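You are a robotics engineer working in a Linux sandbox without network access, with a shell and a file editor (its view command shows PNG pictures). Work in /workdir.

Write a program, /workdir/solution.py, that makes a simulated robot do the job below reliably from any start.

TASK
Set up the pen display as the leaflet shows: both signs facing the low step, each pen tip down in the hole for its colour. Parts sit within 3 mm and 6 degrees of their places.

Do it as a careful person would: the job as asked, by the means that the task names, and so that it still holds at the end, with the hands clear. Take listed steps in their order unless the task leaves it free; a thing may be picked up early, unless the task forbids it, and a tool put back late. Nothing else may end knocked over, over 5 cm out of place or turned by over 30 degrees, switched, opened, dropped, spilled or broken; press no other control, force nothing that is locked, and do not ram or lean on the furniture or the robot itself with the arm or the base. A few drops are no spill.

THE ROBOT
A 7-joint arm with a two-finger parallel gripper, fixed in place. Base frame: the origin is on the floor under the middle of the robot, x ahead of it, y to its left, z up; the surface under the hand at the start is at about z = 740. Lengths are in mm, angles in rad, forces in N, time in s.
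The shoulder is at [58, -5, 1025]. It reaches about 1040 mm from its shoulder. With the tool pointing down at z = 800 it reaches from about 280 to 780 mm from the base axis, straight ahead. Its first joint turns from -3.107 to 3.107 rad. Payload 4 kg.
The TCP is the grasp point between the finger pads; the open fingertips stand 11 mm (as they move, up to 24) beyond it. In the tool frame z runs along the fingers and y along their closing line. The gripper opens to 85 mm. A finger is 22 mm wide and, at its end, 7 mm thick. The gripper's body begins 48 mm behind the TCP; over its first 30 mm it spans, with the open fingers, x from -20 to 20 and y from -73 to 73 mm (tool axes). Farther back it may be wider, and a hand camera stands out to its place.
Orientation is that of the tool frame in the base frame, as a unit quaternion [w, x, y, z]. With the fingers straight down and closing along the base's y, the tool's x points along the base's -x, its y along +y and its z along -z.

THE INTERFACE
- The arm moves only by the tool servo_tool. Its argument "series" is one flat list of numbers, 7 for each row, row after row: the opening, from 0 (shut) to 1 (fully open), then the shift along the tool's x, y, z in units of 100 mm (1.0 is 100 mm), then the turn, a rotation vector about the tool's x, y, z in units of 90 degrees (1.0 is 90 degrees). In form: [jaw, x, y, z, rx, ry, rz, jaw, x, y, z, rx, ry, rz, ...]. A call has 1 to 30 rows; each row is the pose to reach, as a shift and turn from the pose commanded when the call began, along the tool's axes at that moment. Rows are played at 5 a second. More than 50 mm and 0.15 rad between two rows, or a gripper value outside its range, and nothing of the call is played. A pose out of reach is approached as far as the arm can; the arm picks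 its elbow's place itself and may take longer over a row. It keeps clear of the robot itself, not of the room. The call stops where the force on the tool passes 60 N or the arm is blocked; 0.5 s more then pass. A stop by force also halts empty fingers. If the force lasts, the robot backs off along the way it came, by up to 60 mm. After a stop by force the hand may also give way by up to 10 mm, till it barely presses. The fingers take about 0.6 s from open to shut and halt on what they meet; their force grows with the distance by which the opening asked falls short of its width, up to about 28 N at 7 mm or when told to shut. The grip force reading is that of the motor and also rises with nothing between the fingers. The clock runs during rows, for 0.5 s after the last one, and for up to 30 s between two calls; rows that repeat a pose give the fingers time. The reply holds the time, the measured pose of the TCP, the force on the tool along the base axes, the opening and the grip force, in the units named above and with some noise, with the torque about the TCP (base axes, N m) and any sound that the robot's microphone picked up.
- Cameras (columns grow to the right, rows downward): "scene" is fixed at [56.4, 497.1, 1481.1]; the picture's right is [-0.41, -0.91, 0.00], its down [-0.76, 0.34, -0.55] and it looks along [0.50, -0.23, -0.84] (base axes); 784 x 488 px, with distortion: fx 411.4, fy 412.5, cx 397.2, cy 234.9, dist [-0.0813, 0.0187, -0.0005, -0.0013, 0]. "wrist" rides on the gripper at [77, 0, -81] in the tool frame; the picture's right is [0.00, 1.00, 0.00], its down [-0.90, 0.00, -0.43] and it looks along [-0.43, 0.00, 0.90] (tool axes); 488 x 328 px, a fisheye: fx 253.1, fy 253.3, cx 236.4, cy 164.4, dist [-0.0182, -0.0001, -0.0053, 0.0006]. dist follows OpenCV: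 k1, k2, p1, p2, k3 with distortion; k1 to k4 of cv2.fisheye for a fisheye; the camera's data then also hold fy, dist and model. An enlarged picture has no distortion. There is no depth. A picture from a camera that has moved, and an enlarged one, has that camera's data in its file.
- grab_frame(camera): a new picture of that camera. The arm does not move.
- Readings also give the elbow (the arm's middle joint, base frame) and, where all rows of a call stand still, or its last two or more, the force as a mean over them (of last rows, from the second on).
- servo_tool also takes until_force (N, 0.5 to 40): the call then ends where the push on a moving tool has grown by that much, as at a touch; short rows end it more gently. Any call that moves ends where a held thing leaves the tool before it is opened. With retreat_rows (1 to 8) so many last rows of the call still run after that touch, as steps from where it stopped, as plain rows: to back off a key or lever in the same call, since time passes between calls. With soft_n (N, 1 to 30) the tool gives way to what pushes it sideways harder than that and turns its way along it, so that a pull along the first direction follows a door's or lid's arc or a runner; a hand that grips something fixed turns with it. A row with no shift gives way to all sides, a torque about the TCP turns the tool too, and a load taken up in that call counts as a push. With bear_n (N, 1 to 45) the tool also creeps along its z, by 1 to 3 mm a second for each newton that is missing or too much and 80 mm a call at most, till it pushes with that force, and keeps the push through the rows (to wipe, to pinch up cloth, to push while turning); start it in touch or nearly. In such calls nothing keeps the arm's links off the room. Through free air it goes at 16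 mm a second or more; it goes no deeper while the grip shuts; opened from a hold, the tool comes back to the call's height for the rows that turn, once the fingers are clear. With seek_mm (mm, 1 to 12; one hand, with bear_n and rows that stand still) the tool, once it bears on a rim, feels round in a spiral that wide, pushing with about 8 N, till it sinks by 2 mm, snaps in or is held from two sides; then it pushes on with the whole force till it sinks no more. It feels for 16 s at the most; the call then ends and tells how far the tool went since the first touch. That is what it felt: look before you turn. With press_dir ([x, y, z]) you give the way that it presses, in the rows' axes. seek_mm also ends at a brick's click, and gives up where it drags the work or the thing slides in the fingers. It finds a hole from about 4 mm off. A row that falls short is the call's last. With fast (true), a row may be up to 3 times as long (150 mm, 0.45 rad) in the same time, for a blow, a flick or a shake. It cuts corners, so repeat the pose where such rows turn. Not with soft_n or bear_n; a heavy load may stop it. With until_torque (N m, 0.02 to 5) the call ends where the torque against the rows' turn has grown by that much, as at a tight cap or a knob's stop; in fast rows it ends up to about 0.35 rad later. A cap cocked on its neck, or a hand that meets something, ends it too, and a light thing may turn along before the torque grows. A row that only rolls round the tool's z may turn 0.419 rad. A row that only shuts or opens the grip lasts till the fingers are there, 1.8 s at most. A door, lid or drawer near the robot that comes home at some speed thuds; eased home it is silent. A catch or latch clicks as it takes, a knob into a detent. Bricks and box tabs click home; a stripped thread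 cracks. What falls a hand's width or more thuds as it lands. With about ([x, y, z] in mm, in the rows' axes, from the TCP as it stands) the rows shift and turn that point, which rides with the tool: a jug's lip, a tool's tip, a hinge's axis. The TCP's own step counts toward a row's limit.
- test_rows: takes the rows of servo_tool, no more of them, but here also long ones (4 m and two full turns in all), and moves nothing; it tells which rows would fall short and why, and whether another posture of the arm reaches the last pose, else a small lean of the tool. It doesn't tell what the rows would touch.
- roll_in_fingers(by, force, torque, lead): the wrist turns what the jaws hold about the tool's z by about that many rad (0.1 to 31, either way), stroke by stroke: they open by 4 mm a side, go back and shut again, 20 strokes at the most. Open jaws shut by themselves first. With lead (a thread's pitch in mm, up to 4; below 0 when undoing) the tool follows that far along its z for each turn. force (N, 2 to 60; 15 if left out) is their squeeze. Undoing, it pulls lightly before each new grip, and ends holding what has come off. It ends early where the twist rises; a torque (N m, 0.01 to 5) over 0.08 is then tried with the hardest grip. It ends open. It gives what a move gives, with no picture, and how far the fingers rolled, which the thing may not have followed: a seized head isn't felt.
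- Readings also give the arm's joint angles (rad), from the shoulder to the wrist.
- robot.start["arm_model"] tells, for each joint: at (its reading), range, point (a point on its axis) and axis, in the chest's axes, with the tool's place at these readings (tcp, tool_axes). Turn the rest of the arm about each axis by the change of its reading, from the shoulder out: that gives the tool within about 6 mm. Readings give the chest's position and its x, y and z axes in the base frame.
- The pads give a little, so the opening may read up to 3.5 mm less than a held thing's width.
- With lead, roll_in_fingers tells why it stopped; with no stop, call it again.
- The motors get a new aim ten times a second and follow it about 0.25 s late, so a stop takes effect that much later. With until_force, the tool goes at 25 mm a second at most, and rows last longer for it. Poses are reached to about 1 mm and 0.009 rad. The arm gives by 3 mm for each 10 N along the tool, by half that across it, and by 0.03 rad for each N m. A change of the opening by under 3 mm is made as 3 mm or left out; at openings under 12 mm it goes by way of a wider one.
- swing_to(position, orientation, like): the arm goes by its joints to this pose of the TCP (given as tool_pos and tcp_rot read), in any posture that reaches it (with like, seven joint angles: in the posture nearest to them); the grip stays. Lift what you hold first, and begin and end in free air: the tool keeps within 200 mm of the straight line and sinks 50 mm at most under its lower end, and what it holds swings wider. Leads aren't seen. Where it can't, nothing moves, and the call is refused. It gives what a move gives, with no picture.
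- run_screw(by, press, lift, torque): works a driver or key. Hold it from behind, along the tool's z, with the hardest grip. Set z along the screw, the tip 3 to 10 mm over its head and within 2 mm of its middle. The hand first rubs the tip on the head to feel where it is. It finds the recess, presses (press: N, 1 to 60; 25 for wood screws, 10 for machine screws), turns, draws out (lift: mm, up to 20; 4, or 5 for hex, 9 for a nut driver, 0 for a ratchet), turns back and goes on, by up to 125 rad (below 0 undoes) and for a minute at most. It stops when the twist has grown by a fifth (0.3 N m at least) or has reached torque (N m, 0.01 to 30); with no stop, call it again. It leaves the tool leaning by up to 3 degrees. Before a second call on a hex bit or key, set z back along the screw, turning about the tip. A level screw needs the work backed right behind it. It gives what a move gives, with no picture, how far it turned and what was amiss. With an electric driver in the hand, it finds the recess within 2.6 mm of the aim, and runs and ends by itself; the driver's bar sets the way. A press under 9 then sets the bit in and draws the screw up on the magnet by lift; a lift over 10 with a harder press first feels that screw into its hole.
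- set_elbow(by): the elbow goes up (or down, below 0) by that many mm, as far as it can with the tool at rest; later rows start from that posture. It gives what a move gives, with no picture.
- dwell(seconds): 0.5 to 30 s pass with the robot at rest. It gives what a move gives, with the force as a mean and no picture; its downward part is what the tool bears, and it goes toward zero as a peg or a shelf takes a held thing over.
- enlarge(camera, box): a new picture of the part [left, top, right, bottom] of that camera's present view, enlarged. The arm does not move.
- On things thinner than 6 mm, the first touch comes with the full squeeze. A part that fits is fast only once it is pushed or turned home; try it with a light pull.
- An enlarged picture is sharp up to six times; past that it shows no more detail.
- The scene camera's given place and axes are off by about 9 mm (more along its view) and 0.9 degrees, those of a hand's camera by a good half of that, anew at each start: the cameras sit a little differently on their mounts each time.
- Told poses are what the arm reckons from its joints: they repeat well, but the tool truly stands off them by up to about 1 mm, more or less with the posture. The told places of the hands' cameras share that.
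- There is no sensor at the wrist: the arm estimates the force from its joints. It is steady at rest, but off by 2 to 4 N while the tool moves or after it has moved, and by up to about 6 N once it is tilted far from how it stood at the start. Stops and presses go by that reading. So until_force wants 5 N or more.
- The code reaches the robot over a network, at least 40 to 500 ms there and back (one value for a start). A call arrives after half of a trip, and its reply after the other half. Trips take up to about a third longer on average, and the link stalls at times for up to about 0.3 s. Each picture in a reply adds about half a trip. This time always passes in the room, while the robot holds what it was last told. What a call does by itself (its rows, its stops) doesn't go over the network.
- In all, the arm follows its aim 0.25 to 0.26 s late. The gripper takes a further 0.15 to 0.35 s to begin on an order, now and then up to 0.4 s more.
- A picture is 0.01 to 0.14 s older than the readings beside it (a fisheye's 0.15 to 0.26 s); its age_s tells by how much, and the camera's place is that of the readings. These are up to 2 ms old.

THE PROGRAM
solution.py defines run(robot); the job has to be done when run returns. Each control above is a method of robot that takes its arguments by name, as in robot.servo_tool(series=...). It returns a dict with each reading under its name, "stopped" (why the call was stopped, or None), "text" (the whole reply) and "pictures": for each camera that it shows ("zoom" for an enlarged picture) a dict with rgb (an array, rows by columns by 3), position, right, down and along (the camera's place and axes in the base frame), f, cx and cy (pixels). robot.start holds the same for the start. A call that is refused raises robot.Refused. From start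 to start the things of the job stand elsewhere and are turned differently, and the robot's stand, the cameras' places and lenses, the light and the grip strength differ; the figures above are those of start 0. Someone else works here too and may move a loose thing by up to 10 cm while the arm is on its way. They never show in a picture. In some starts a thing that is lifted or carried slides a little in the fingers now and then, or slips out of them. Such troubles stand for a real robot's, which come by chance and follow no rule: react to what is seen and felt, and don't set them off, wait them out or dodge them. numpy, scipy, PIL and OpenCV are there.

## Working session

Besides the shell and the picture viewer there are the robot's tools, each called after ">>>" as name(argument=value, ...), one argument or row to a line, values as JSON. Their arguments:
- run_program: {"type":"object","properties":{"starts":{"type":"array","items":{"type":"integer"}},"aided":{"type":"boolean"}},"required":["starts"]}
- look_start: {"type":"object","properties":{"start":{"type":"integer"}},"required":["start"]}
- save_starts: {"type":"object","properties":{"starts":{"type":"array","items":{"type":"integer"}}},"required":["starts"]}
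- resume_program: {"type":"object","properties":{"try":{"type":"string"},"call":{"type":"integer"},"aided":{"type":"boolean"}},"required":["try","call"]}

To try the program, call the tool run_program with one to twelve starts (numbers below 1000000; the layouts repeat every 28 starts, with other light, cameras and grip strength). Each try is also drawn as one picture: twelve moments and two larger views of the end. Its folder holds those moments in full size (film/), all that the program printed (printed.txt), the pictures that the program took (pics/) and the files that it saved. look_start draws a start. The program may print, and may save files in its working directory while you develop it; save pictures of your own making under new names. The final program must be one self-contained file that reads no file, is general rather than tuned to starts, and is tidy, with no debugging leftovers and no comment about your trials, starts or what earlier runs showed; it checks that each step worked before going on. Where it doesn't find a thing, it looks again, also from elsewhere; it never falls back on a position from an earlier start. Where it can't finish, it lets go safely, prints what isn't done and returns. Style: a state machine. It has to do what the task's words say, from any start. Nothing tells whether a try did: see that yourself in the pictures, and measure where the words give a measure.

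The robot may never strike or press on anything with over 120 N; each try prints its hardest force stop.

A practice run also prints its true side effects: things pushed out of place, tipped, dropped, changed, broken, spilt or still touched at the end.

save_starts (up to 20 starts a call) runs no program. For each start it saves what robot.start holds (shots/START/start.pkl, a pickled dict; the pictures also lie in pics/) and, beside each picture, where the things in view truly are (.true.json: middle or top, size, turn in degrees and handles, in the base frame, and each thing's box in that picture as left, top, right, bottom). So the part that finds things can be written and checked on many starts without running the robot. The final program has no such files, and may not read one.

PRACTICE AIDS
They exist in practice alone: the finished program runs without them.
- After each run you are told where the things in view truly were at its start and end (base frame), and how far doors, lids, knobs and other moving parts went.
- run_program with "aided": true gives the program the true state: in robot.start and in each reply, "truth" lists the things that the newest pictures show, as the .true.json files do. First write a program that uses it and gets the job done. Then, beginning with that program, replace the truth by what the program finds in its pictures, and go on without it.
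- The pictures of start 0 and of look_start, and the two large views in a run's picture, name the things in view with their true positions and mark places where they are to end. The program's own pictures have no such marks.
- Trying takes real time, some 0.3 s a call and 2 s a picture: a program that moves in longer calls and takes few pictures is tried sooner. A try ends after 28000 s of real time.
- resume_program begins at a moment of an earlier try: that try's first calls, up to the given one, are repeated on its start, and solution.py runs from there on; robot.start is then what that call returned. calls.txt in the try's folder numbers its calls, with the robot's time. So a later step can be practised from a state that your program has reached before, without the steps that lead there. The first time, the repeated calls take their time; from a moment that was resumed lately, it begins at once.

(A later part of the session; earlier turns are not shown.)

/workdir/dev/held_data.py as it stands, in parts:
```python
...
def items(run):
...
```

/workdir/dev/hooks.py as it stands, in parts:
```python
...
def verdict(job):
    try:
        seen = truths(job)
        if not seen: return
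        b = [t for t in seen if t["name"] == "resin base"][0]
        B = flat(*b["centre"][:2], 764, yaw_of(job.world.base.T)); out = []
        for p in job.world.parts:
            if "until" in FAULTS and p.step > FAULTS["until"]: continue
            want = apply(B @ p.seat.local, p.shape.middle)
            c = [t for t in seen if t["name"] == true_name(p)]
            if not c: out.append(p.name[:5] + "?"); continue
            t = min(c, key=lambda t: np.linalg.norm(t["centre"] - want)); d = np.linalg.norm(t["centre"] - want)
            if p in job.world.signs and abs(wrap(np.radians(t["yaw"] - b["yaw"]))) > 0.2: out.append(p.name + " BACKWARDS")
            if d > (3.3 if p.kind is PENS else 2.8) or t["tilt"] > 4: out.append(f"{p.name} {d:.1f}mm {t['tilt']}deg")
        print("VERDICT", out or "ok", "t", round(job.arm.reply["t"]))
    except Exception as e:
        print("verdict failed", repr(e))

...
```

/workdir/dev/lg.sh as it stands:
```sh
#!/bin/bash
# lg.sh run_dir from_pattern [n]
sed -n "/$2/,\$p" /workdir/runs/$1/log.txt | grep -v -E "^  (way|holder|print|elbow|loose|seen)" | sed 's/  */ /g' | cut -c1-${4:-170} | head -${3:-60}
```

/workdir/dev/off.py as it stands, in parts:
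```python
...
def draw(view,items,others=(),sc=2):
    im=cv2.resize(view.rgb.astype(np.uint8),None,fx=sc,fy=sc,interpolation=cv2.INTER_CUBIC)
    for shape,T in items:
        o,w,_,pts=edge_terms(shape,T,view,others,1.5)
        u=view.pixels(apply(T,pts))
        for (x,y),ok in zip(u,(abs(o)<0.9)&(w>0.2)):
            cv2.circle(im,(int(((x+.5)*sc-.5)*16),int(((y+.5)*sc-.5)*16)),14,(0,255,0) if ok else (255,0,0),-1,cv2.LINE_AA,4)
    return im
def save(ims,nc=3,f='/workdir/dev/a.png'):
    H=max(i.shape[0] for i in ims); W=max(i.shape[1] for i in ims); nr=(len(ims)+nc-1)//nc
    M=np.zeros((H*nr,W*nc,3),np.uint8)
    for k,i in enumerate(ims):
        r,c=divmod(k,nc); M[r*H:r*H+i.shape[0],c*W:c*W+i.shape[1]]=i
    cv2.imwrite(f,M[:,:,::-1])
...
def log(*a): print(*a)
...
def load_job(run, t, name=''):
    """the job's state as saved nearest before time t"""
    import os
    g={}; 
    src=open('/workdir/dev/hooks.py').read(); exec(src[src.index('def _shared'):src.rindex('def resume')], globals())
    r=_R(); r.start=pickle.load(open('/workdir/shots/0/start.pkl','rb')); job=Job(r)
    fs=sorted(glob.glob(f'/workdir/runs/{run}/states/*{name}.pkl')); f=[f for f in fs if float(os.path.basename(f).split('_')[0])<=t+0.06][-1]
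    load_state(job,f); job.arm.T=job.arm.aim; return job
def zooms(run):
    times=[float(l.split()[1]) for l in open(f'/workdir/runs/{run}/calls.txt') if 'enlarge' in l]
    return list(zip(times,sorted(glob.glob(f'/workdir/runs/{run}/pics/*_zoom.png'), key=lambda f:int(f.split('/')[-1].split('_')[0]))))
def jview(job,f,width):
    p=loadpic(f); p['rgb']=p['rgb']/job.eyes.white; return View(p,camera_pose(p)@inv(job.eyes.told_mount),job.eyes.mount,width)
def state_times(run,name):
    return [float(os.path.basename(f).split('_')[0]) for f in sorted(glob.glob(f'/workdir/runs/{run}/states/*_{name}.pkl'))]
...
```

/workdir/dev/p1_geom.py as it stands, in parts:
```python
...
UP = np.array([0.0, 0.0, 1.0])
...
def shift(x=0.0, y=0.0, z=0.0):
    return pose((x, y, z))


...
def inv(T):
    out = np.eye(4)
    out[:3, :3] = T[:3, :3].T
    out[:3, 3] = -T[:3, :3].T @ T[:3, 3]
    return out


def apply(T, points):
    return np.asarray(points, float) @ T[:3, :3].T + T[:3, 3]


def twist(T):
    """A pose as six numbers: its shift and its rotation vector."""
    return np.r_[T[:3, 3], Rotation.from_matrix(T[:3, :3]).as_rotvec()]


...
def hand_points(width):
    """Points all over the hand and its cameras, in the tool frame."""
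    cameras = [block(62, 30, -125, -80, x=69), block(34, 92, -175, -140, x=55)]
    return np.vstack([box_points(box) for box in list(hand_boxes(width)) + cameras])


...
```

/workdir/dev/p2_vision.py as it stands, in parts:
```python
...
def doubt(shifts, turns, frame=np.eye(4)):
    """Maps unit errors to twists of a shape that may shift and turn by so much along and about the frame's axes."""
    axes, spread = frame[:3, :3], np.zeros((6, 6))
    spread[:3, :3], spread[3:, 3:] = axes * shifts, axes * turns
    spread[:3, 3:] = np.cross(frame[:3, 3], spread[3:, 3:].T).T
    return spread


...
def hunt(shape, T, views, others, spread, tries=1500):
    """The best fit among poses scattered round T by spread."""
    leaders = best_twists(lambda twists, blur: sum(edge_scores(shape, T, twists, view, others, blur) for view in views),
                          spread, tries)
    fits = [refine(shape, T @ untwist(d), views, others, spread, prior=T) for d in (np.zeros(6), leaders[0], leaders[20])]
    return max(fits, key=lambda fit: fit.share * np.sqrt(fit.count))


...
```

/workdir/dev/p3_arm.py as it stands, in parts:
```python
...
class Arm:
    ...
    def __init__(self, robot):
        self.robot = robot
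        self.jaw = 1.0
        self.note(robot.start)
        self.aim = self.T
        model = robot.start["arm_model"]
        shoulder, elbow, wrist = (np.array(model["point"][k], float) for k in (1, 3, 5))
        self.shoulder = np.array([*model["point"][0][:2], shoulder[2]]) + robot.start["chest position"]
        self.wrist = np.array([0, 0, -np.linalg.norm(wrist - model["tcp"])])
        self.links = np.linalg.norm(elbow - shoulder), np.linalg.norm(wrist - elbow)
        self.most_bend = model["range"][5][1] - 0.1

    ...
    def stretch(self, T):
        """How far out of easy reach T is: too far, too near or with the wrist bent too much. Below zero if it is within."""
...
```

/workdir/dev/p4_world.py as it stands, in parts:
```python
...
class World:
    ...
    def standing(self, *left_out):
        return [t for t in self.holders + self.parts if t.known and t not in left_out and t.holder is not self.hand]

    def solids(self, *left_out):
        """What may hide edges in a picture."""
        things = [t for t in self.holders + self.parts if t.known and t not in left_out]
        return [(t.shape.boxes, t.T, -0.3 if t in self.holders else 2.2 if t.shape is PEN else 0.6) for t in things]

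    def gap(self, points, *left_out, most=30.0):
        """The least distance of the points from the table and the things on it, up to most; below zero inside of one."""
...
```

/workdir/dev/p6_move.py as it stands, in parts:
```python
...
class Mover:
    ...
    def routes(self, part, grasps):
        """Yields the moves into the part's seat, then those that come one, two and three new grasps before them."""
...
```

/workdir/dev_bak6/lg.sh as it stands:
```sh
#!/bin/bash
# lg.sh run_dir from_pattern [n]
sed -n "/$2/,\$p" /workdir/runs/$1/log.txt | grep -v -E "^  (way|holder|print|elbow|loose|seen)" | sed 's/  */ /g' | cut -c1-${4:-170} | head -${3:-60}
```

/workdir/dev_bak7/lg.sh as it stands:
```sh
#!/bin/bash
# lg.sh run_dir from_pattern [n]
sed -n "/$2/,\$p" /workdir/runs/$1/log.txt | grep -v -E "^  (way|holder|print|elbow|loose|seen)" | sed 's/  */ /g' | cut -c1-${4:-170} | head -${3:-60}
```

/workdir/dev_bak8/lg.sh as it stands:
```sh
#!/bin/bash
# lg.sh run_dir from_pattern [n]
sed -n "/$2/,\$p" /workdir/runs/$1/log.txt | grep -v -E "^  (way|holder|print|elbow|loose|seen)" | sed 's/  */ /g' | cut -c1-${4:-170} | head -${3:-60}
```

```bash
cd /workdir/dev; ./lg.sh 042_start229 "carry left side" 62 150 | grep -v "^\[" ; ./lg.sh 042_start229 "take header" 75 190 | grep -v "insert header"
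```

```text
 steps [ 0.548 -0.857 -3.312 0.002 -0.003 -0.001] 0.85 166
 felt 12.528424121149556 [ 1.3 -0.9 0.1] stopped in row 6: the force on
 down [ 0.061 0.118 12.59 -0.003 -0.002 0.001] [-0.86 -1.327 0.1 ]
 steps [-0.311 0.05 -0.679 -0.002 -0. -0.002] 0.9 149
 felt 12.35164235402749 [-0.2 -0.3 0. ] stopped in row 5: the force on
 down [ 0.251 -0.327 12.457 -0.005 0.002 -0. ] [-0.306 0.191 0. ]
 steps [ 0.261 -0.131 0.111 -0.002 -0.002 -0. ] 0.88 145
 felt 13.375379097730843 [ 0.5 -0.9 0.7] stopped in row 6: the force on
 down [-1.496 -0.013 13.443 -0.003 0.003 0. ] [-0.884 -0.527 0.7 ]
 steps [-0.117 -0.147 0.066 0.001 0.001 -0.001] 0.86 142
 felt 13.505058703770146 [ 0.6 -0.4 0.6] stopped in row 6: the force on
 down [ 1.8 0.453 13.6 -0.004 0.001 0.002] [-0.382 -0.612 0.6 ]
 steps [ 0.055 -0.183 0.082 -0.002 0.001 0.002] 0.86 155
 felt 13.247735338852067 [-0.8 -0.3 1. ] stopped in row 6: the force on
 down [-0.289 1.911 13.247 0. -0. -0.003] [-0.323 0.791 1. ]
 steps [ 0.423 0.32 0.349 0.003 -0.001 -0.001] 0.89 147
 felt 12.701295619803773 [ 0. -0.1 0.4] stopped in row 6: the force on
 down [ 0.468 -2.969 12.909 -0.009 -0.003 0.001] [-0.1 -0.003 0.4 ]
 steps [-0.446 -0.218 -0.136 -0.004 0.002 0. ] 0.88 145
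 felt 13.636117912583586 [ 0.1 -0.7 0.8] stopped in row 6: the force on
 down [ 0.354 3.129 13.706 -0.003 -0.001 0.004] [-0.697 -0.121 0.8 ]
 steps [ 0.168 -0.188 0.02 -0.002 -0.002 -0.002] 0.92 168
 felt 13.53355956573705 [-0.1 -0.7 -0.2] stopped in row 6: the force on
 down [-0.11 -4.243 13.643 -0.005 -0. 0. ] [-0.703 0.079 -0.2 ]
 steps [-0.273 0.135 0.031 -0.003 0.002 -0. ] 0.82 148
 down [-0.303 0.092 -0.073 -0.002 0.006 -0.001] [-0.929 0.973 2. ]
 steps [ 0.285 -0.736 0.057 -0.003 -0.002 0.001] 0.83 124
 part [ 0.095 -0.094 0.075 -0. -0.002 0.001] 0.92 251
 settle [ 0.095 -0.094 0.075 -0. -0.002 0.001] 0.05
 plan base [75. 0. 0. 0. 0. 0.] grasp [ 0. 16. 72. -2.002 2.002 0.406] 0.4
 part [ 0.27 -0.485 0.342 -0. 0.001 0. ] 0.96 335
 grip 5.9 [ 0.4 -0.9 0.8] [ 0.221 -0.084 0.57 -0. -0.001 -0.005]
 lifted [ 0.4 -1.7 -1.2]
 steps [ 0.383 -1.152 -0.264 -0.009 -0. 0.002] 0.78 153
 felt 11.7705192648599 [-0.4 0.6 0.5] stopped in row 7: the force on
 down [-0.321 -0.483 11.929 -0.007 0.004 -0. ] [0.588 0.417 0.5 ]
 steps [ 0.055 0.38 0.418 0.002 0. -0.001] 0.67 109
 down [-0.419 0.01 0.174 -0.007 -0.004 -0.001] [0.553 1.617 2.5 ]
 steps [-0.026 -0.73 -0.696 -0.002 0. 0. ] 0.66 95
 part [-0.095 -0.456 -0.046 -0. -0. 0. ] 0.8 217
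 settle [-0.095 -0.456 -0.046 -0. -0. 0. ] 0.18
[524] take header sign J [ 0.6 0.9 0.3 1.1 -0.3 1.1 -1.1]
 grip 4.1 [-1.2 -2. 0.1] [ 0.255 -0.568 -0.431 0.001 0.006 -0.003]
 lifted [-1.2 0.2 -0.2]
[534] carry header sign J [ 0.6 0.9 0.3 1.2 -0.3 1. -1.1]
 part [-0.269 -0.083 -0. 0.001 -0. -0. ] 0.63 61
 felt 20.321327840948243 [-1.4 -1.6 1.3] stopped in row 9: the force on
 down [ 0.38 -0.237 20.322 -0.005 0.008 -0.004] [-1.641 1.351 1.3 ]
 part [-1.962 -0.159 -0. 0. -0. -0.002] 0.68 66
 felt 18.282731792954564 [-1.7 -2.1 0. ] stopped in row 10: the force o
 down [ 1.385 -0.397 18.283 0.001 -0.006 -0.006] [-2.15 1.637 0. ]
 part [-0.104 -0.19 0. -0.001 -0. 0.001] 0.62 61
 felt 15.074025431656423 [-2.1 -0.4 1.1] stopped in row 13: the force o
 down [ 2.275 -0.361 15.08 -0.001 -0.021 0.006] [-0.467 2.086 1.1 ]
 part [-0.065 0.145 -0.001 0.002 0. 0.001] 0.75 73
 felt 26.82356940496163 [-0.8 -1.1 1.2] stopped in row 6: the force on
 down [ 1.579 1.379 26.828 -0.002 -0.018 -0.005] [-1.123 0.768 1.2 ]
 part [ 0.69 0.58 -0.002 0.005 -0. 0. ] 0.57 56
 felt 14.450417643701712 [-1.5 -1.2 0.8] stopped in row 12: the force o
 down [-0.392 0.08 14.455 -0.002 -0.018 0.001] [-1.247 1.462 0.8 ]
 part [ 0.223 0.099 0. -0. 0. -0. ] 0.73 71
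 felt 14.757069222243558 [-1. -0.7 0.2] stopped in row 12: the force o
 down [ 3.167 -0.529 14.759 -0.004 -0.011 -0. ] [-0.731 0.978 0.2 ]
 part [ 0.433 0.014 0. -0. -0. 0.001] 0.67 65
 felt 14.597478999377245 [-2.1 -0.3 1.4] stopped in row 12: the force o
 down [-2.942 -0.512 14.6 -0.003 -0.013 0.001] [-0.366 2.09 1.4 ]
 part [-0.604 -0.099 0. -0. -0. -0.001] 0.67 64
 felt 26.768762581190686 [-1. -1.8 0.4] stopped in row 6: the force on
 down [ 4.976 0.093 26.77 0.001 -0.011 0.003] [-1.83 0.943 0.4 ]
 part [-0.028 0.116 -0.002 0.002 -0. -0.001] 0.35 35
 felt 26.598201064930777 [-1.3 -1.5 0.1] stopped in row 6: the force on
 down [ 1.272 0.049 26.601 0.001 -0.014 0.002] [-1.538 1.255 0.1 ]
 part [ 0.105 -0.101 0. -0.001 0. 0.001] 0.64 62
[629] put_back header sign J [ 0.9 0.5 -0.2 1.4 0.1 1.3 0.4]
[650] survey header sign J [ 0.6 0.9 0.3 1.1 -0.2 1.2 -1.1]
[672] locate header sign J [ 1.4 0.7 -0. 0.7 0. 1.7 -1.2]
 examine [594.481 284.539 757.949 -0.04 0.011 -0.787] 0.63 359 True -0.6
 examine [604.025 278.193 777.535 -0.119 0.178 2.376] 0.47 265 True 6.3
 examine [595.674 286.202 807.815 -1.199 -2.89 0.059] 0.59 352 True -0.5
[688] search header sign J [ 0.5 0.8 -0. 1. 0. 1.4 0.3]
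 guesses [([591.6, 280.4, 775.3, -0.1, 0.3, -0.8], 0.94, 285), ([595.2, 272.0, 758.3, -0.2, 0.1, -0.8], 0.99, 233), ([593.1, 274.4, 758.8, -0.1, 0.2, -0.8], 0.97, 227), ([596.1, 272.7, 750.4
 examine [596.603 283.303 773.766 0.003 0.277 -0.83 ] 0.56 294 True -7.6
 examine [591.988 278.483 776.41 -0.122 0.351 -0.81 ] 0.56 294 True -6.8
 examine [610.769 275.881 822.376 -1.106 -2.51 0.134] 0.43 193 False -8.5
 examine [601.98 277.409 750.18 0.004 -0.001 -0.786] 0.96 406 True -7.8
 examine [593.51 269. 751.644 -0.225 0.092 -0.783] 0.86 372 True -6.9
 examine [601.947 277.143 800.188 1.202 2.899 0.011] 0.77 357 False -7.8
 settle [-0.073 -0.056 0.194 0.004 0. 0. ] 0.1
[752] choose header sign J [ 0.4 0.8 -0.1 0.9 0.1 1.4 0.3]
[752] approach header sign J [ 0.4 0.8 -0.1 0.9 0.1 1.4 0.3]
 plan base [ 0. 57. 164. 0. 0. 0.] grasp [ 4. 0. 41. 3.142 0. 0. ] 3.3
 part [-0.034 -0.262 0.085 0.007 -0. 0.001] 1.0 103
[764] take header sign J [ 0.6 0.9 0.2 1.1 -0.2 1.1 -1.1]
 grip 4.1 [-2.9 -2. 2. ] [-0.055 -0.096 0.071 -0.002 -0.007 -0.002]
 lifted [-1.7 -1.7 -0.8]
[773] carry header sign J [ 0.6 0.9 0.2 1.2 -0.2 1. -1.1]
 part [ 0.181 -0.166 -0. -0. 0. -0.003] 0.89 83
 down [ 0.237 -0.292 0.078 -0. -0.001 0.004] [-2.347 1.53 2.5 ]
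 part [ 0.124 0.341 -0. 0. 0. 0.001] 0.86 76
[796] release header sign J [ 0.9 0.5 -0.3 1.4 0.2 1.2 0.4]
[802] check header sign J [ 0.9 0.5 -0.3 1.3 0.1 1.4 0.4]
 part [ 0.406 -0.123 0.432 -0. -0. 0.003] 0.89 428
 settle [ 0.406 -0.123 0.432 -0. -0. 0.003] 0.23
[820] choose header sign J [ 1.1 0.4 -0. 1.1 0. 1.6 -1.1]
[820] approach green pen J [ 1.1 0.4 -0. 1.1 0. 1.6 -1.1]
```

```bash
cd /workdir/dev; cat rec_test.py | head -30; cat pen_test.py
```

```text
from off import *
import off
off.log=lambda *a: None
class R: pass
def setup(i,upto):
    r=R(); r.start=pickle.load(open(f'/workdir/shots/{i}/start.pkl','rb'))
    A=Arm(r); W=true_world(i,A); M=Mover(A,W)
    for p in W.parts:
        if p.name==upto: return A,W,M,p
        p.sit(p.seat,p.seat.local)
def route(A,W,M,p):
    out=[]
    for k in range(4):
        t=M.plan(p)
        if t is None: return out+['NONE']
        out.append(f"{t.seat.holder.name[:5]}{'/slot' if t.seat.sink and t.seat is not p.seat else ''} c{t.cost:.0f}")
        if t.seat is p.seat: return out
        p.rest_on(None,t.T)
    return out
if __name__=='__main__':
  for i in map(int,sys.argv[1:]):
    A,W,M,p=setup(i,'price sign'); p.rest_on(None,W.pen_board.T@p.kind.lying(Y_UP,0,55,0))
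    t0=time.time()
    for k,moves in enumerate(M.routes(p,p.kind.grasps)):
        print(i,k,len(moves),[(m.seat.holder.name[:5],m.seat.sink,round(m.cost),m.grasp.width) for m in moves][:30],round(time.time()-t0,1))
from off import *
import re
def zoom_at(run,t):
    times=[float(l.split()[1]) for l in open(f'/workdir/runs/{run}/calls.txt') if 'enlarge' in l]
    zooms=sorted(glob.glob(f'/workdir/runs/{run}/pics/*_zoom.png'), key=lambda f:int(f.split('/')[-1].split('_')[0]))
    return times,zooms
def examines(run):
    """(state line, examine line, two zoom files) by counting: examine views are the last two zooms before the next state's time for single examines"""
    L=open(f'/workdir/runs/{run}/log.txt').read().split('\n'); times,zooms=zoom_at(run,0); out=[]
    for i,l in enumerate(L):
        m=re.match(r'\[(\d+)\] (search|locate) (\w+) pen',l)
        if m:
            ex=[]
            for l2 in L[i+1:]:
                if l2.startswith('['): t1=int(l2[1:l2.index(']')]); break
                if 'examine' in l2: ex.append(l2)
            z=[f for t,f in zip(times,zooms) if int(m[1])+0.9<t<=t1+0.6]
            if len(z)==2*len(ex):
                for k,e in enumerate(ex): out.append((m[1],m[3],untwist(np.array(e[e.index('[')+1:e.index(']')].split(),float)),e.split(']')[1],z[2*k:2*k+2]))
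    return out
def say(T): return f"mid {apply(T,PEN.middle).round(0)} axis {T[:3,2].round(2)}"
if __name__=='__main__':
  import off; off.log=lambda *a: print(*a,end=' ')
  for run in sys.argv[1:]:
    mount,base=run_mount(run); W=true_world(int(run.split('start')[1])%28,None); W.base.set(base)
    for p in W.parts[:7]: p.sit(p.seat,p.seat.local)
    for l in open(f'/workdir/runs/{run}/log.txt'):
        if 'spot pen board' in l: W.pen_board.set(untwist(np.array(l[l.index('[')+1:l.index(']')].split(),float)))
    for p in W.pens: p.lose()
    for t,c,T,old,z in examines(run):
        if float(old.split()[0])<0.6: continue
        p=[p for p in W.pens if p.name.startswith(c)][0]; t0=time.time()
        f=fit_loose(p,T,[wview(x,mount,22) for x in z],W.solids(p))
        print(t,c,z[0][-12:-9],'old',old.split()[0],say(T),'NEW',round(f.share,2),f.count,say(f.T),'gap',round(W.gap(apply(f.T,p.kind.points)),1),f'{time.time()-t0:.1f}s')
```

```bash
cd /workdir/dev; cat > t8.py <<'E'
from off import *
run='042_start229'
Z=zooms(run); print([(t,f[-12:-9]) for t,f in Z if 530<t<630 or 770<t<800])
ims=[]
for ts,k in ((550.2,-2),(574.5,-1),(789.5,-2)):
    job=load_job(run,ts+1,'insert'); p=job.part
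    t0=[t for t in state_times(run,'insert') if t<=ts+1][-1]
    t,f=[z for z in Z if z[0]<=t0+0.01][k]
    v=jview(job,f,4.1); T=v.carrier@p.local
    print(t0,t,f[-12:], twist(inv(job.transfer.grasp.T)@inv(p.local)))
    ims.append(draw(v,[(p.shape,T)],job.world.solids(p),1))
save(ims,3)
print([i.shape for i in ims])
E
python3 t8.py
```

```text
[(544.5, '258'), (545.5, '259'), (550.0, '261'), (555.8, '265'), (558.6, '267'), (564.8, '270'), (567.6, '272'), (574.0, '275'), (577.1, '277'), (582.3, '281'), (585.0, '283'), (591.3, '286'), (594.3, '288'), (600.8, '291'), (603.9, '293'), (610.4, '296'), (613.5, '299'), (618.9, '302'), (621.5, '304'), (626.6, '307'), (784.1, '357'), (785.1, '358'), (789.7, '360'), (797.0, '363')]
549.5 544.5 258_zoom.png [ 0.525 -0.122 -0.43  -0.001  0.006 -0.   ]
573.5 567.6 272_zoom.png [ 2.657 -0.346 -0.431 -0.002  0.006  0.001]
789.1 784.1 357_zoom.png [-0.237 -0.177  0.071  0.    -0.007 -0.003]
[(488, 488, 3), (488, 488, 3), (488, 488, 3)]
```

View /workdir/dev/a.png

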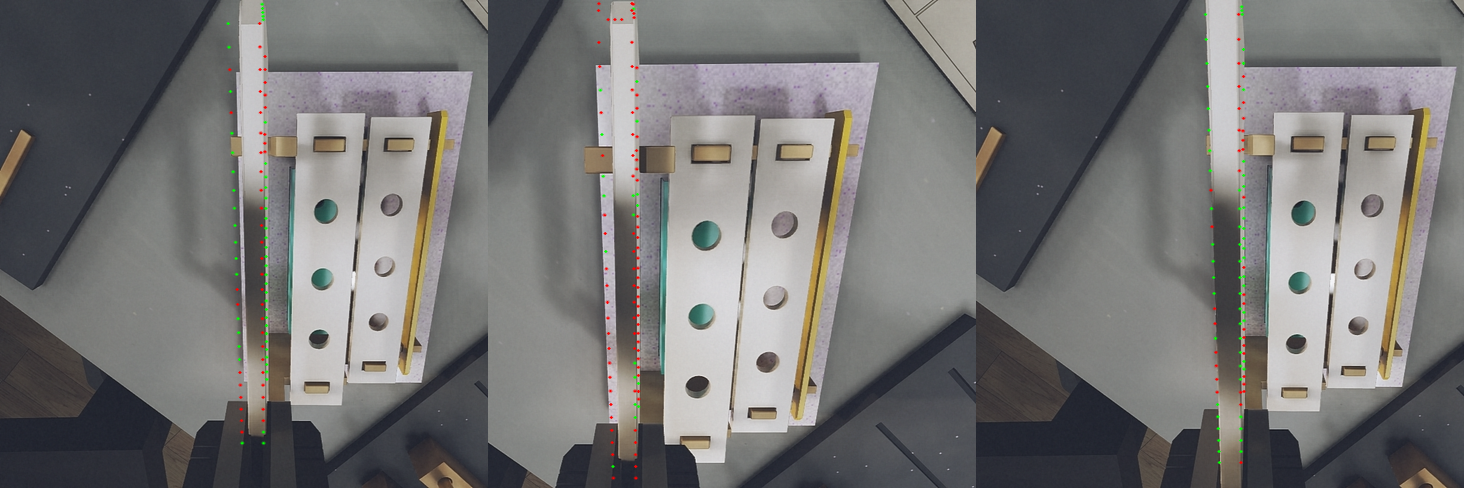

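```bash
cd /workdir/dev; cat > t8.py <<'E'
from off import *
import re
def held_views(run):
    """measure_held pictures of signs: the first zoom after each carry's travel and the last zoom of each insert"""
    Z=zooms(run); L=[l for l in open(f'/workdir/runs/{run}/log.txt') if l.startswith('[')]
    T=[(float(l[1:l.index(']')]),l.split()[1],l.split()[2]) for l in L]
    ins=state_times(run,'insert')
    for k,(t,name,part) in enumerate(T[:-1]):
        if part in('price','header') and name in('carry','insert') and T[k+1][1] in ('insert','release'):
            z=[f for tz,f in Z if t+0.6<tz<T[k+1][0]+0.7]
            ts=min(ins,key=lambda s:abs(s-(T[k+1][0] if name=='carry' else t)))
            if z: yield t,name,part,ts,(z[0] if name=='carry' else z[-1])
if __name__=='__main__':
  for run in sys.argv[1:]:
    for t,name,part,ts,f in held_views(run):
        job=load_job(run,ts,'insert'); p=job.part
        if job.transfer.grasp.width>20: continue
        v=jview(job,f,4.1); tool=job.transfer.grasp.T; T=v.carrier@inv(tool); others=job.world.solids(p); out=[]
        for sp in (doubt([2.5,0.5,0.01],[0.006,1e-4,0.006],shift(*tool[:3,3])), doubt([5,0.5,5],[0.006,0.15,0.006],shift(*tool[:3,3]))):
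            fit=hunt(p.shape,T,[v],others,sp,3000); d=twist(inv(shift(*tool[:3,3]))@inv(T)@fit.T@shift(*tool[:3,3]))
            out.append(f"{fit.share:.2f} n{fit.count} x{d[0]:.1f} z{d[2]:.1f} r{d[4]:.3f}")
        print(run[-3:],int(t),name[:3],part[:5],' | '.join(out),flush=True)
E
python3 t8.py 042_start229 039_start220 039_start212 042_start221 042_start222 042_start223 042_start224 042_start226 042_start227 042_start228 042_start230 2>&1 | head -70
```

```text
229 471 car price 0.80 n83 x-0.3 z-0.0 r0.000 | 0.91 n104 x1.5 z-3.2 r0.051
229 534 car heade 0.57 n54 x-0.0 z-0.0 r0.000 | 0.65 n77 x-1.1 z-3.4 r0.101
229 555 ins heade 0.60 n56 x0.2 z-0.0 r0.000 | 0.63 n76 x0.1 z-3.7 r0.175
229 564 ins heade 0.48 n46 x-0.0 z-0.0 r0.000 | 0.49 n58 x-1.6 z-3.8 r0.177
229 574 ins heade 0.60 n57 x-0.0 z-0.0 r0.000 | 0.55 n49 x-0.0 z-0.4 r-0.030
229 582 ins heade 0.72 n66 x-0.1 z-0.0 r0.000 | 0.46 n54 x-1.9 z-3.8 r0.178
229 591 ins heade 0.67 n63 x-0.2 z-0.0 r-0.000 | 0.57 n53 x-0.1 z-2.0 r0.008
229 600 ins heade 0.54 n51 x-0.0 z-0.0 r-0.000 | 0.54 n64 x-1.9 z-3.8 r0.177
229 610 ins heade 0.51 n49 x-1.7 z-0.0 r0.000 | 0.75 n88 x-0.2 z-2.7 r0.131
229 618 ins heade 0.56 n53 x-0.1 z-0.0 r-0.000 | 0.58 n52 x-0.0 z1.1 r-0.016
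229 773 car heade 0.86 n82 x0.1 z-0.0 r0.000 | 0.49 n54 x-1.0 z-1.8 r0.050
229 789 ins heade 0.69 n68 x-0.1 z-0.0 r0.000 | 0.91 n89 x-0.1 z-0.1 r-0.004
220 368 car price 0.86 n89 x0.7 z0.0 r0.000 | 0.84 n87 x0.9 z0.3 r0.016
220 383 ins price 0.93 n93 x0.7 z-0.0 r0.000 | 0.92 n91 x0.7 z0.9 r-0.003
220 389 ins price 0.93 n93 x0.7 z-0.0 r0.000 | 0.93 n93 x0.6 z-0.1 r-0.001
220 436 car heade 0.85 n86 x0.2 z-0.0 r-0.000 | 0.92 n90 x0.3 z-0.3 r0.017
220 449 ins heade 0.82 n79 x0.2 z-0.0 r0.000 | 0.91 n87 x3.0 z-1.3 r-0.026
220 454 ins heade 0.82 n80 x0.2 z-0.0 r0.000 | 0.84 n81 x0.3 z0.4 r0.008
220 462 ins heade 0.89 n85 x0.2 z-0.0 r0.000 | 0.91 n87 x0.2 z-0.1 r0.016
220 470 ins heade 0.84 n81 x0.2 z-0.0 r0.000 | 0.85 n82 x0.3 z0.4 r0.016
220 479 ins heade 0.77 n74 x0.2 z0.0 r0.000 | 0.91 n86 x0.4 z0.8 r0.011
212 323 car price 0.90 n93 x0.4 z-0.0 r-0.000 | 0.95 n100 x-0.1 z-0.3 r-0.027
212 337 ins price 0.63 n65 x0.3 z-0.0 r-0.000 | 0.64 n70 x-2.2 z-1.3 r-0.103
221 336 car price 0.92 n98 x0.2 z-0.0 r-0.000 | 0.95 n101 x0.2 z-1.2 r-0.008
221 350 ins price 0.77 n79 x0.2 z-0.0 r-0.000 | 0.76 n78 x0.1 z-0.7 r-0.011
221 388 car heade 0.83 n86 x0.0 z-0.0 r-0.000 | 0.83 n86 x0.0 z-0.1 r-0.006
221 400 ins heade 0.78 n77 x-0.0 z-0.0 r-0.000 | 0.78 n77 x0.0 z-0.8 r-0.015
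222 332 car price 0.99 n69 x-1.0 z-0.0 r0.000 | 1.00 n70 x-0.9 z-0.4 r0.003
222 345 ins price 0.99 n69 x-1.0 z-0.0 r0.000 | 0.99 n69 x-0.9 z-0.2 r0.003
222 535 car heade 0.98 n65 x-0.1 z-0.0 r0.000 | 1.00 n66 x1.4 z-1.4 r0.009
222 552 ins heade 1.00 n66 x-0.1 z-0.0 r0.000 | 1.00 n66 x0.7 z-0.8 r0.005
223 377 car price 0.94 n68 x-0.1 z0.0 r-0.000 | 1.00 n72 x-0.2 z0.5 r0.001
223 391 ins price 1.00 n72 x-0.1 z0.0 r-0.000 | 1.00 n72 x-0.2 z0.6 r-0.001
223 434 car heade 0.88 n60 x0.7 z-0.0 r0.000 | 0.82 n56 x0.8 z-0.3 r0.004
223 448 ins heade 0.91 n62 x0.7 z-0.0 r0.000 | 0.96 n65 x0.8 z-0.8 r0.002
224 410 car price 0.75 n79 x0.2 z-0.0 r-0.000 | 1.00 n107 x1.0 z-2.6 r0.015
224 425 ins price 0.76 n55 x0.2 z-0.0 r0.000 | 1.00 n102 x1.0 z-1.6 r0.022
224 474 car heade 0.79 n81 x-0.0 z-0.0 r0.000 | 0.77 n79 x0.1 z-0.2 r0.005
224 488 ins heade 0.86 n83 x0.0 z-0.0 r0.000 | 0.86 n83 x-0.1 z0.9 r0.006
226 382 car price 0.96 n102 x0.8 z-0.0 r0.000 | 0.94 n100 x0.8 z0.4 r0.006
226 398 ins price 0.74 n75 x0.8 z-0.0 r-0.000 | 0.92 n92 x-0.1 z1.5 r-0.030
226 439 car heade 0.89 n92 x0.8 z-0.0 r0.000 | 0.87 n90 x0.9 z-1.2 r0.001
226 454 ins heade 0.82 n81 x1.1 z-0.0 r0.000 | 0.86 n85 x0.8 z-0.7 r0.004
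227 380 car price 0.98 n104 x-0.8 z-0.0 r-0.000 | 0.96 n102 x-0.7 z0.7 r-0.004
227 394 ins price 0.99 n71 x-0.8 z0.0 r0.000 | 0.97 n70 x-0.6 z0.2 r0.007
227 439 car heade 0.79 n82 x-0.7 z0.0 r0.000 | 0.79 n82 x-0.5 z1.1 r-0.004
227 451 ins heade 0.71 n49 x-0.7 z-0.0 r-0.000 | 0.77 n54 x-0.8 z-0.9 r0.003
228 329 car price 0.99 n102 x-0.8 z-0.0 r-0.000 | 0.99 n103 x-0.8 z-0.5 r-0.004
228 341 ins price 0.78 n77 x-1.1 z-0.0 r0.000 | 0.95 n95 x-0.8 z-2.1 r0.016
228 386 car heade 0.77 n78 x-0.7 z0.0 r0.000 | 0.75 n73 x-4.6 z-0.6 r0.017
228 398 ins heade 0.91 n87 x-0.7 z-0.0 r0.000 | 0.91 n87 x-0.7 z0.2 r-0.002
230 400 car price 0.87 n92 x1.0 z0.0 r-0.000 | 0.92 n97 x0.6 z0.1 r-0.026
230 417 ins price 0.84 n86 x1.0 z-0.0 r-0.000 | 0.95 n97 x0.8 z1.8 r0.003
230 462 car heade 0.88 n91 x0.4 z-0.0 r0.000 | 0.93 n99 x0.7 z-2.1 r-0.007
230 479 ins heade 0.88 n87 x0.4 z-0.0 r-0.000 | 0.84 n84 x0.6 z-1.4 r-0.008
```

```bash
cd /workdir/dev; cat > t9.py <<'E'
from off import *
run='042_start217'
Z=zooms(run); z=[(t,f) for t,f in Z if 305<t<406]; print([(t,f[-12:-9]) for t,f in z])
pick=[f for t,f in z if 305<t<316][:1]+[f for t,f in z if 345<t<372][-3:]+[f for t,f in z if t>400][-1:]
save([cv2.imread(f)[:,:,::-1] for f in pick],3)
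E
python3 t9.py; cat ../shots/0/pics/000_scene.true.json | head -c 1500
```

```text
[(313.2, '155'), (329.6, '165'), (333.5, '167'), (340.0, '171'), (357.3, '176'), (364.3, '179'), (370.6, '181'), (387.8, '191'), (388.3, '192'), (396.2, '195'), (400.6, '199'), (405.2, '202')]
{"time_s": 0.0, "things": [{"name": "resin base", "centre": [396.0, 83.0, 752.0], "size": [240.0, 160.0, 24.0], "yaw": -9.0, "tilt": 0, "foot_top_z": [740.0, 764.0], "box": [456, 181, 573, 295]}, {"name": "stepped side", "centre": [545.0, 426.0, 846.0], "size": [6.0, 134.0, 204.0], "yaw": -105.0, "tilt": 0, "foot_top_z": [744.0, 948.0], "box": [316, 145, 339, 262]}, {"name": "stepped side", "centre": [526.0, 354.0, 846.0], "size": [6.0, 134.0, 204.0], "yaw": -105.0, "tilt": 0, "foot_top_z": [744.0, 948.0], "box": [358, 141, 375, 257]}, {"name": "riser block", "centre": [526.0, 273.0, 777.0], "size": [120.0, 36.0, 38.0], "yaw": 54.0, "tilt": 0, "foot_top_z": [758.0, 796.0], "box": [374, 195, 435, 228]}, {"name": "pen rail", "centre": [367.0, 396.0, 770.0], "size": [180.0, 36.0, 8.0], "yaw": -105.0, "tilt": 0, "foot_top_z": [766.0, 774.0], "box": [331, 282, 430, 315]}, {"name": "pen rail", "centre": [422.0, 382.0, 770.0], "size": [180.0, 36.0, 8.0], "yaw": -105.0, "tilt": 0, "foot_top_z": [766.0, 774.0], "box": [330, 257, 424, 288]}, {"name": "header sign", "centre": [570.0, -180.0, 775.0], "size": [190.0, 4.0, 50.0], "yaw": -90.0, "tilt": 0, "foot_top_z": [750.0, 800.0], "box": [530, 118, 598, 155]}, {"name": "price sign", "centre": [505.0, -180.0, 766.0], "size": [190.0, 4.0, 32.0], "yaw": -90.0, "tilt": 0, "foot_top_z": [750.0, 782.0], "box": [546, 141, 612, 173]}, {"name": "green click pen", "centre": [365.0, -239.0, 830.0], "size": [11.0, 11.0, 145.0], "yaw": -90.0, "tilt"
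```

View /workdir/dev/a.png

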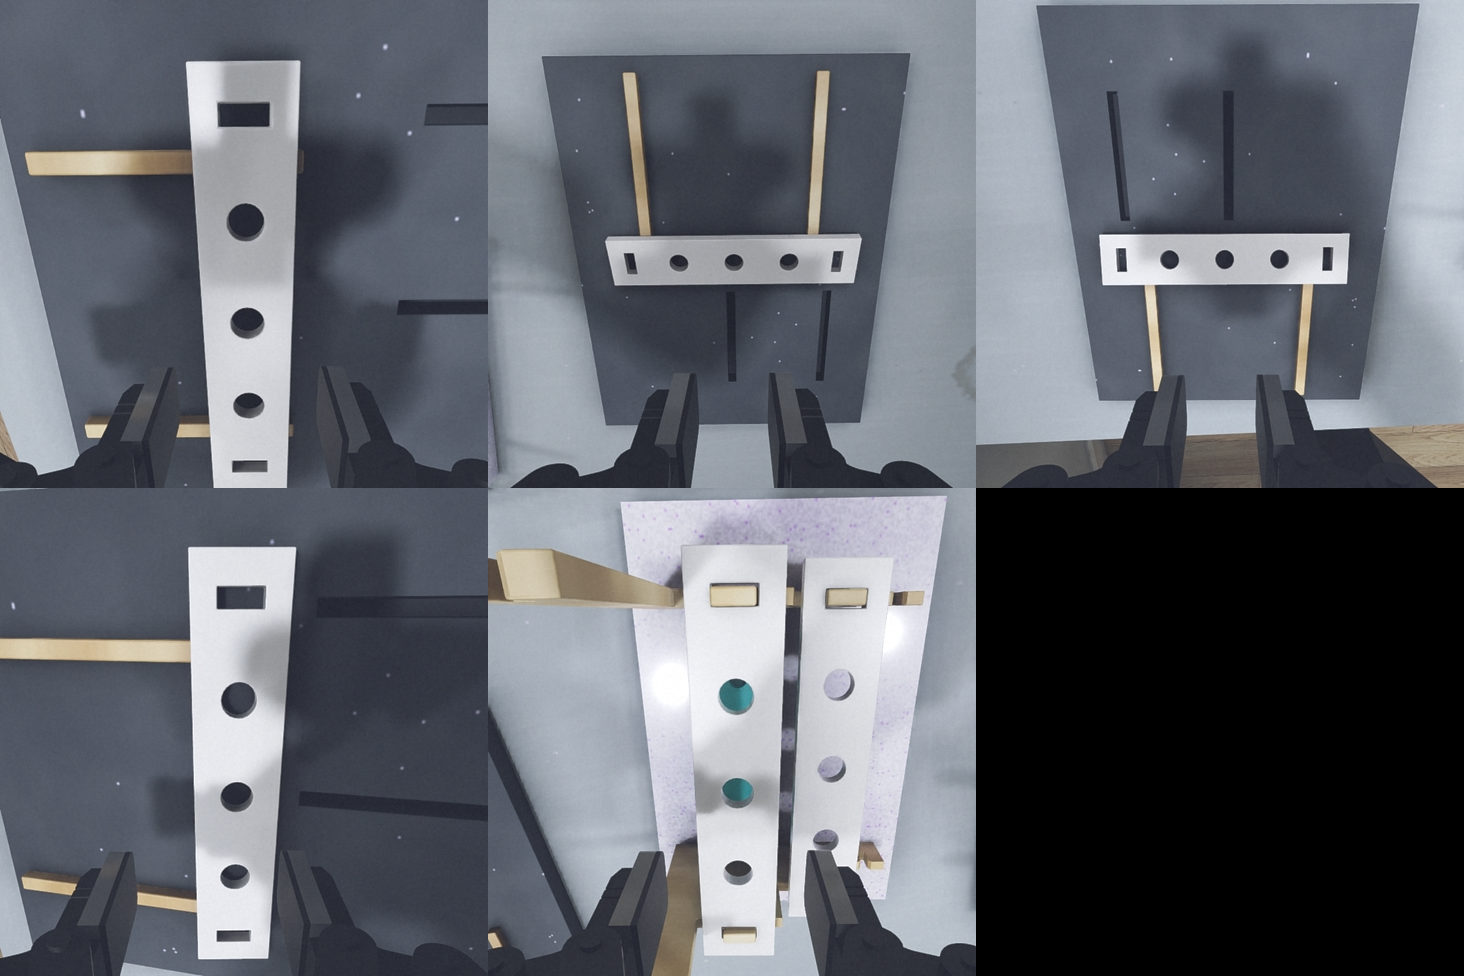

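```bash
cd /workdir/dev; sed -i 's/or t\["tilt"\] > 4:/or min(t["tilt"], 180 - t["tilt"] if p.kind is RAILS else 999) > 5:/' hooks.py; cat > t10.py <<'E'
from off import *
job=load_job('042_start225',864.3,'choose'); W=job.world; M=job.mover; A=job.arm; p=W.pens[2]
print('shoulder',A.shoulder, 'pen',p.centre, 'in board',apply(inv(W.pen_board.T),[apply(p.T,(0,0,z)) for z in (0,145)]),'in base',apply(inv(W.base.T),[apply(p.T,(0,0,z)) for z in (0,145)]))
for k,g in enumerate(p.kind.grasps[4:]):
    T=p.T@g.T
    if T[2,2]>-0.45: continue
    pts=apply(T,hand_points(g.opening))
    gaps={t.name[:8]:round(W.gap(pts+1.5*UP,*[o for o in W.holders+W.parts if o is not t],most=9),1) for t in W.standing(p)}
    print(k,g.T[:3,3].round(),'tilt',round(T[2,2],2),'stretch',round(A.stretch(shift(0,0,10)@T)),{a:b for a,b in gaps.items() if b<1})
for moves in M.routes(p,p.kind.grasps): print(len(moves),[(p.kind.grasps.index(m.grasp)-4,m.seat.holder.name[:5],round(m.cost)) for m in moves])
E
python3 t10.py
```

```text
shoulder [  60.1    0.  1024.7] pen [593.2   331.321 745.5  ] in board [[-134.747  -69.19   -12.091]
 [-135.881   75.806  -12.091]] in base [[ 44.211 169.706 -18.731]
 [-90.642 116.419 -18.731]]
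0 [18.  0. 45.] tilt -0.61 stretch 269 {'pen boar': np.float64(-5.9)}
1 [18.  0. 75.] tilt -0.61 stretch 272 {'pen boar': np.float64(-5.7), 'left sid': np.float64(-2.8)}
2 [ 18.   0. 105.] tilt -0.61 stretch 274 {'pen boar': np.float64(-5.5), 'left sid': np.float64(-3.0)}
3 [ 18.   0. 137.] tilt -0.61 stretch 276 {'base': np.float64(-5.1), 'pen boar': np.float64(-5.3), 'left sid': np.float64(-2.1)}
4 [18. -0. 45.] tilt -0.61 stretch 269 {'base': np.float64(-5.7), 'pen boar': np.float64(-5.9), 'parts bo': np.float64(-5.7), 'left sid': np.float64(-5.7), 'right si': np.float64(-5.7), 'riser': np.float64(-5.7), 'low rail': np.float64(-5.7), 'high rai': np.float64(-5.7), 'price si': np.float64(-5.7), 'header s': np.float64(-5.7), 'green pe': np.float64(-5.7), 'blue pen': np.float64(-5.7), 'red pen': np.float64(-5.7), 'gold pen': np.float64(-5.7), 'pink pen': np.float64(-5.7)}
5 [18. -0. 75.] tilt -0.61 stretch 272 {'base': np.float64(-5.7), 'pen boar': np.float64(-5.7), 'parts bo': np.float64(-5.7), 'left sid': np.float64(-5.7), 'right si': np.float64(-5.7), 'riser': np.float64(-5.7), 'low rail': np.float64(-5.7), 'high rai': np.float64(-5.7), 'price si': np.float64(-5.7), 'header s': np.float64(-5.7), 'green pe': np.float64(-5.7), 'blue pen': np.float64(-5.7), 'red pen': np.float64(-5.7), 'gold pen': np.float64(-5.7), 'pink pen': np.float64(-5.7)}
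6 [ 18.  -0. 105.] tilt -0.61 stretch 274 {'base': np.float64(-5.7), 'pen boar': np.float64(-5.7), 'parts bo': np.float64(-5.7), 'left sid': np.float64(-5.7), 'right si': np.float64(-5.7), 'riser': np.float64(-5.7), 'low rail': np.float64(-5.7), 'high rai': np.float64(-5.7), 'price si': np.float64(-5.7), 'header s': np.float64(-5.7), 'green pe': np.float64(-5.7), 'blue pen': np.float64(-5.7), 'red pen': np.float64(-5.7), 'gold pen': np.float64(-5.7), 'pink pen': np.float64(-5.7)}
7 [ 18.  -0. 137.] tilt -0.61 stretch 276 {'base': np.float64(-5.7), 'pen boar': np.float64(-5.7), 'parts bo': np.float64(-5.7), 'left sid': np.float64(-5.7), 'right si': np.float64(-5.7), 'riser': np.float64(-5.7), 'low rail': np.float64(-5.7), 'high rai': np.float64(-5.7), 'price si': np.float64(-5.7), 'header s': np.float64(-5.7), 'green pe': np.float64(-5.7), 'blue pen': np.float64(-5.7), 'red pen': np.float64(-5.7), 'gold pen': np.float64(-5.7), 'pink pen': np.float64(-5.7)}
8 [21.  0. 41.] tilt -0.8 stretch 155 {'pen boar': np.float64(-5.9)}
9 [21.  0. 71.] tilt -0.8 stretch 156 {'pen boar': np.float64(-5.7)}
10 [ 21.   0. 101.] tilt -0.8 stretch 156 {'pen boar': np.float64(-5.5), 'left sid': np.float64(-3.0)}
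11 [ 21.   0. 133.] tilt -0.8 stretch 157 {'pen boar': np.float64(-5.2), 'left sid': np.float64(-3.0), 'high rai': np.float64(-1.9)}
12 [21. -0. 41.] tilt -0.8 stretch 155 {'pen boar': np.float64(-5.9)}
13 [21. -0. 71.] tilt -0.8 stretch 156 {'pen boar': np.float64(-5.7)}
14 [ 21.  -0. 101.] tilt -0.8 stretch 156 {'pen boar': np.float64(-5.5), 'left sid': np.float64(-3.0)}
15 [ 21.  -0. 133.] tilt -0.8 stretch 157 {'pen boar': np.float64(-5.2), 'left sid': np.float64(-3.0), 'high rai': np.float64(-1.9)}
16 [19.  0. 30.] tilt -1.0 stretch -135 {'pen boar': np.float64(-6.1)}
17 [19.  0. 60.] tilt -1.0 stretch -107 {'pen boar': np.float64(-5.9)}
18 [19.  0. 90.] tilt -1.0 stretch -78 {'pen boar': np.float64(-5.6)}
19 [ 19.   0. 122.] tilt -1.0 stretch -47 {'pen boar': np.float64(-5.4)}
20 [19. -0. 30.] tilt -1.0 stretch -135 {'pen boar': np.float64(-6.1)}
21 [19. -0. 60.] tilt -1.0 stretch -107 {'pen boar': np.float64(-5.9)}
22 [19. -0. 90.] tilt -1.0 stretch -78 {'pen boar': np.float64(-5.6)}
23 [ 19.  -0. 122.] tilt -1.0 stretch -47 {'pen boar': np.float64(-5.4)}
24 [22.  0. 22.] tilt -0.91 stretch -266 {'pen boar': np.float64(-6.1)}
25 [22.  0. 52.] tilt -0.91 stretch -238 {'pen boar': np.float64(-5.9)}
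26 [22.  0. 82.] tilt -0.91 stretch -210 {'pen boar': np.float64(-5.6)}
27 [ 22.   0. 114.] tilt -0.91 stretch -179 {'pen boar': np.float64(-5.4)}
28 [22. -0. 22.] tilt -0.91 stretch -266 {'pen boar': np.float64(-6.1)}
29 [22. -0. 52.] tilt -0.91 stretch -238 {'pen boar': np.float64(-5.9)}
30 [22. -0. 82.] tilt -0.91 stretch -210 {'pen boar': np.float64(-5.6)}
31 [ 22.  -0. 114.] tilt -0.91 stretch -179 {'pen boar': np.float64(-5.4)}
32 [21.  0. 19.] tilt -0.78 stretch -330 {'pen boar': np.float64(-7.2)}
33 [21.  0. 49.] tilt -0.78 stretch -303 {'pen boar': np.float64(-5.9)}
34 [21.  0. 79.] tilt -0.78 stretch -276 {'pen boar': np.float64(-7.2)}
35 [ 21.   0. 111.] tilt -0.78 stretch -246 {'pen boar': np.float64(-5.4)}
36 [21. -0. 19.] tilt -0.78 stretch -330 {'pen boar': np.float64(-7.2)}
37 [21. -0. 49.] tilt -0.78 stretch -303 {'pen boar': np.float64(-5.9)}
38 [21. -0. 79.] tilt -0.78 stretch -276 {'pen boar': np.float64(-7.2)}
39 [ 21.  -0. 111.] tilt -0.78 stretch -246 {'pen boar': np.float64(-5.4)}
4 [(-2, 'base', 0), (-1, 'base', 0), (-4, 'base', 0), (-3, 'base', 0)]
16 [(-4, 'pen b', 0), (-3, 'pen b', 0), (-2, 'pen b', 0), (-1, 'pen b', 0), (13, 'pen b', 14), (15, 'pen b', 14), (14, 'pen b', 14), (7, 'pen b', 14), (6, 'pen b', 14), (10, 'pen b', 15), (9, 'pen b', 15), (3, 'pen b', 14), (2, 'pen b', 14), (11, 'pen b', 15), (1, 'pen b', 14), (5, 'pen b', 14)]
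25 [(-4, 'pen b', 0), (-3, 'pen b', 0), (-1, 'pen b', 0), (-2, 'pen b', 0), (7, 'pen b', 14), (6, 'pen b', 14), (5, 'pen b', 14), (8, 'parts', 29), (0, 'parts', 29), (17, 'parts', 29), (9, 'pen b', 15), (1, 'pen b', 15), (18, 'parts', 29), (10, 'pen b', 15), (2, 'pen b', 15), (19, 'parts', 29), (11, 'pen b', 15), (3, 'pen b', 15), (15, 'pen b', 14), (23, 'parts', 29), (14, 'pen b', 14), (22, 'parts', 29), (13, 'pen b', 14), (21, 'parts', 29), (12, 'parts', 29)]
43 [(-4, 'pen b', 1), (-3, 'pen b', 1), (-2, 'pen b', 1), (-1, 'pen b', 1), (7, 'pen b', 15), (6, 'pen b', 15), (5, 'pen b', 15), (8, 'parts', 29), (0, 'parts', 29), (9, 'pen b', 15), (1, 'pen b', 15), (10, 'pen b', 15), (2, 'pen b', 15), (19, 'parts', 29), (11, 'pen b', 15), (3, 'pen b', 15), (15, 'pen b', 15), (23, 'parts', 29), (14, 'pen b', 15), (13, 'pen b', 15), (12, 'parts', 29), (31, 'parts', 43), (39, 'parts', 43), (30, 'parts', 43), (38, 'parts', 43), (21, 'parts', 29), (29, 'parts', 43), (37, 'parts', 43), (20, 'parts', 43), (28, 'parts', 43), (36, 'parts', 43), (22, 'parts', 29), (32, 'parts', 43), (24, 'parts', 43), (16, 'parts', 43), (33, 'parts', 43), (25, 'parts', 44), (17, 'parts', 29), (34, 'parts', 44), (26, 'parts', 44), (35, 'parts', 44), (27, 'parts', 44), (18, 'parts', 29)]
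```

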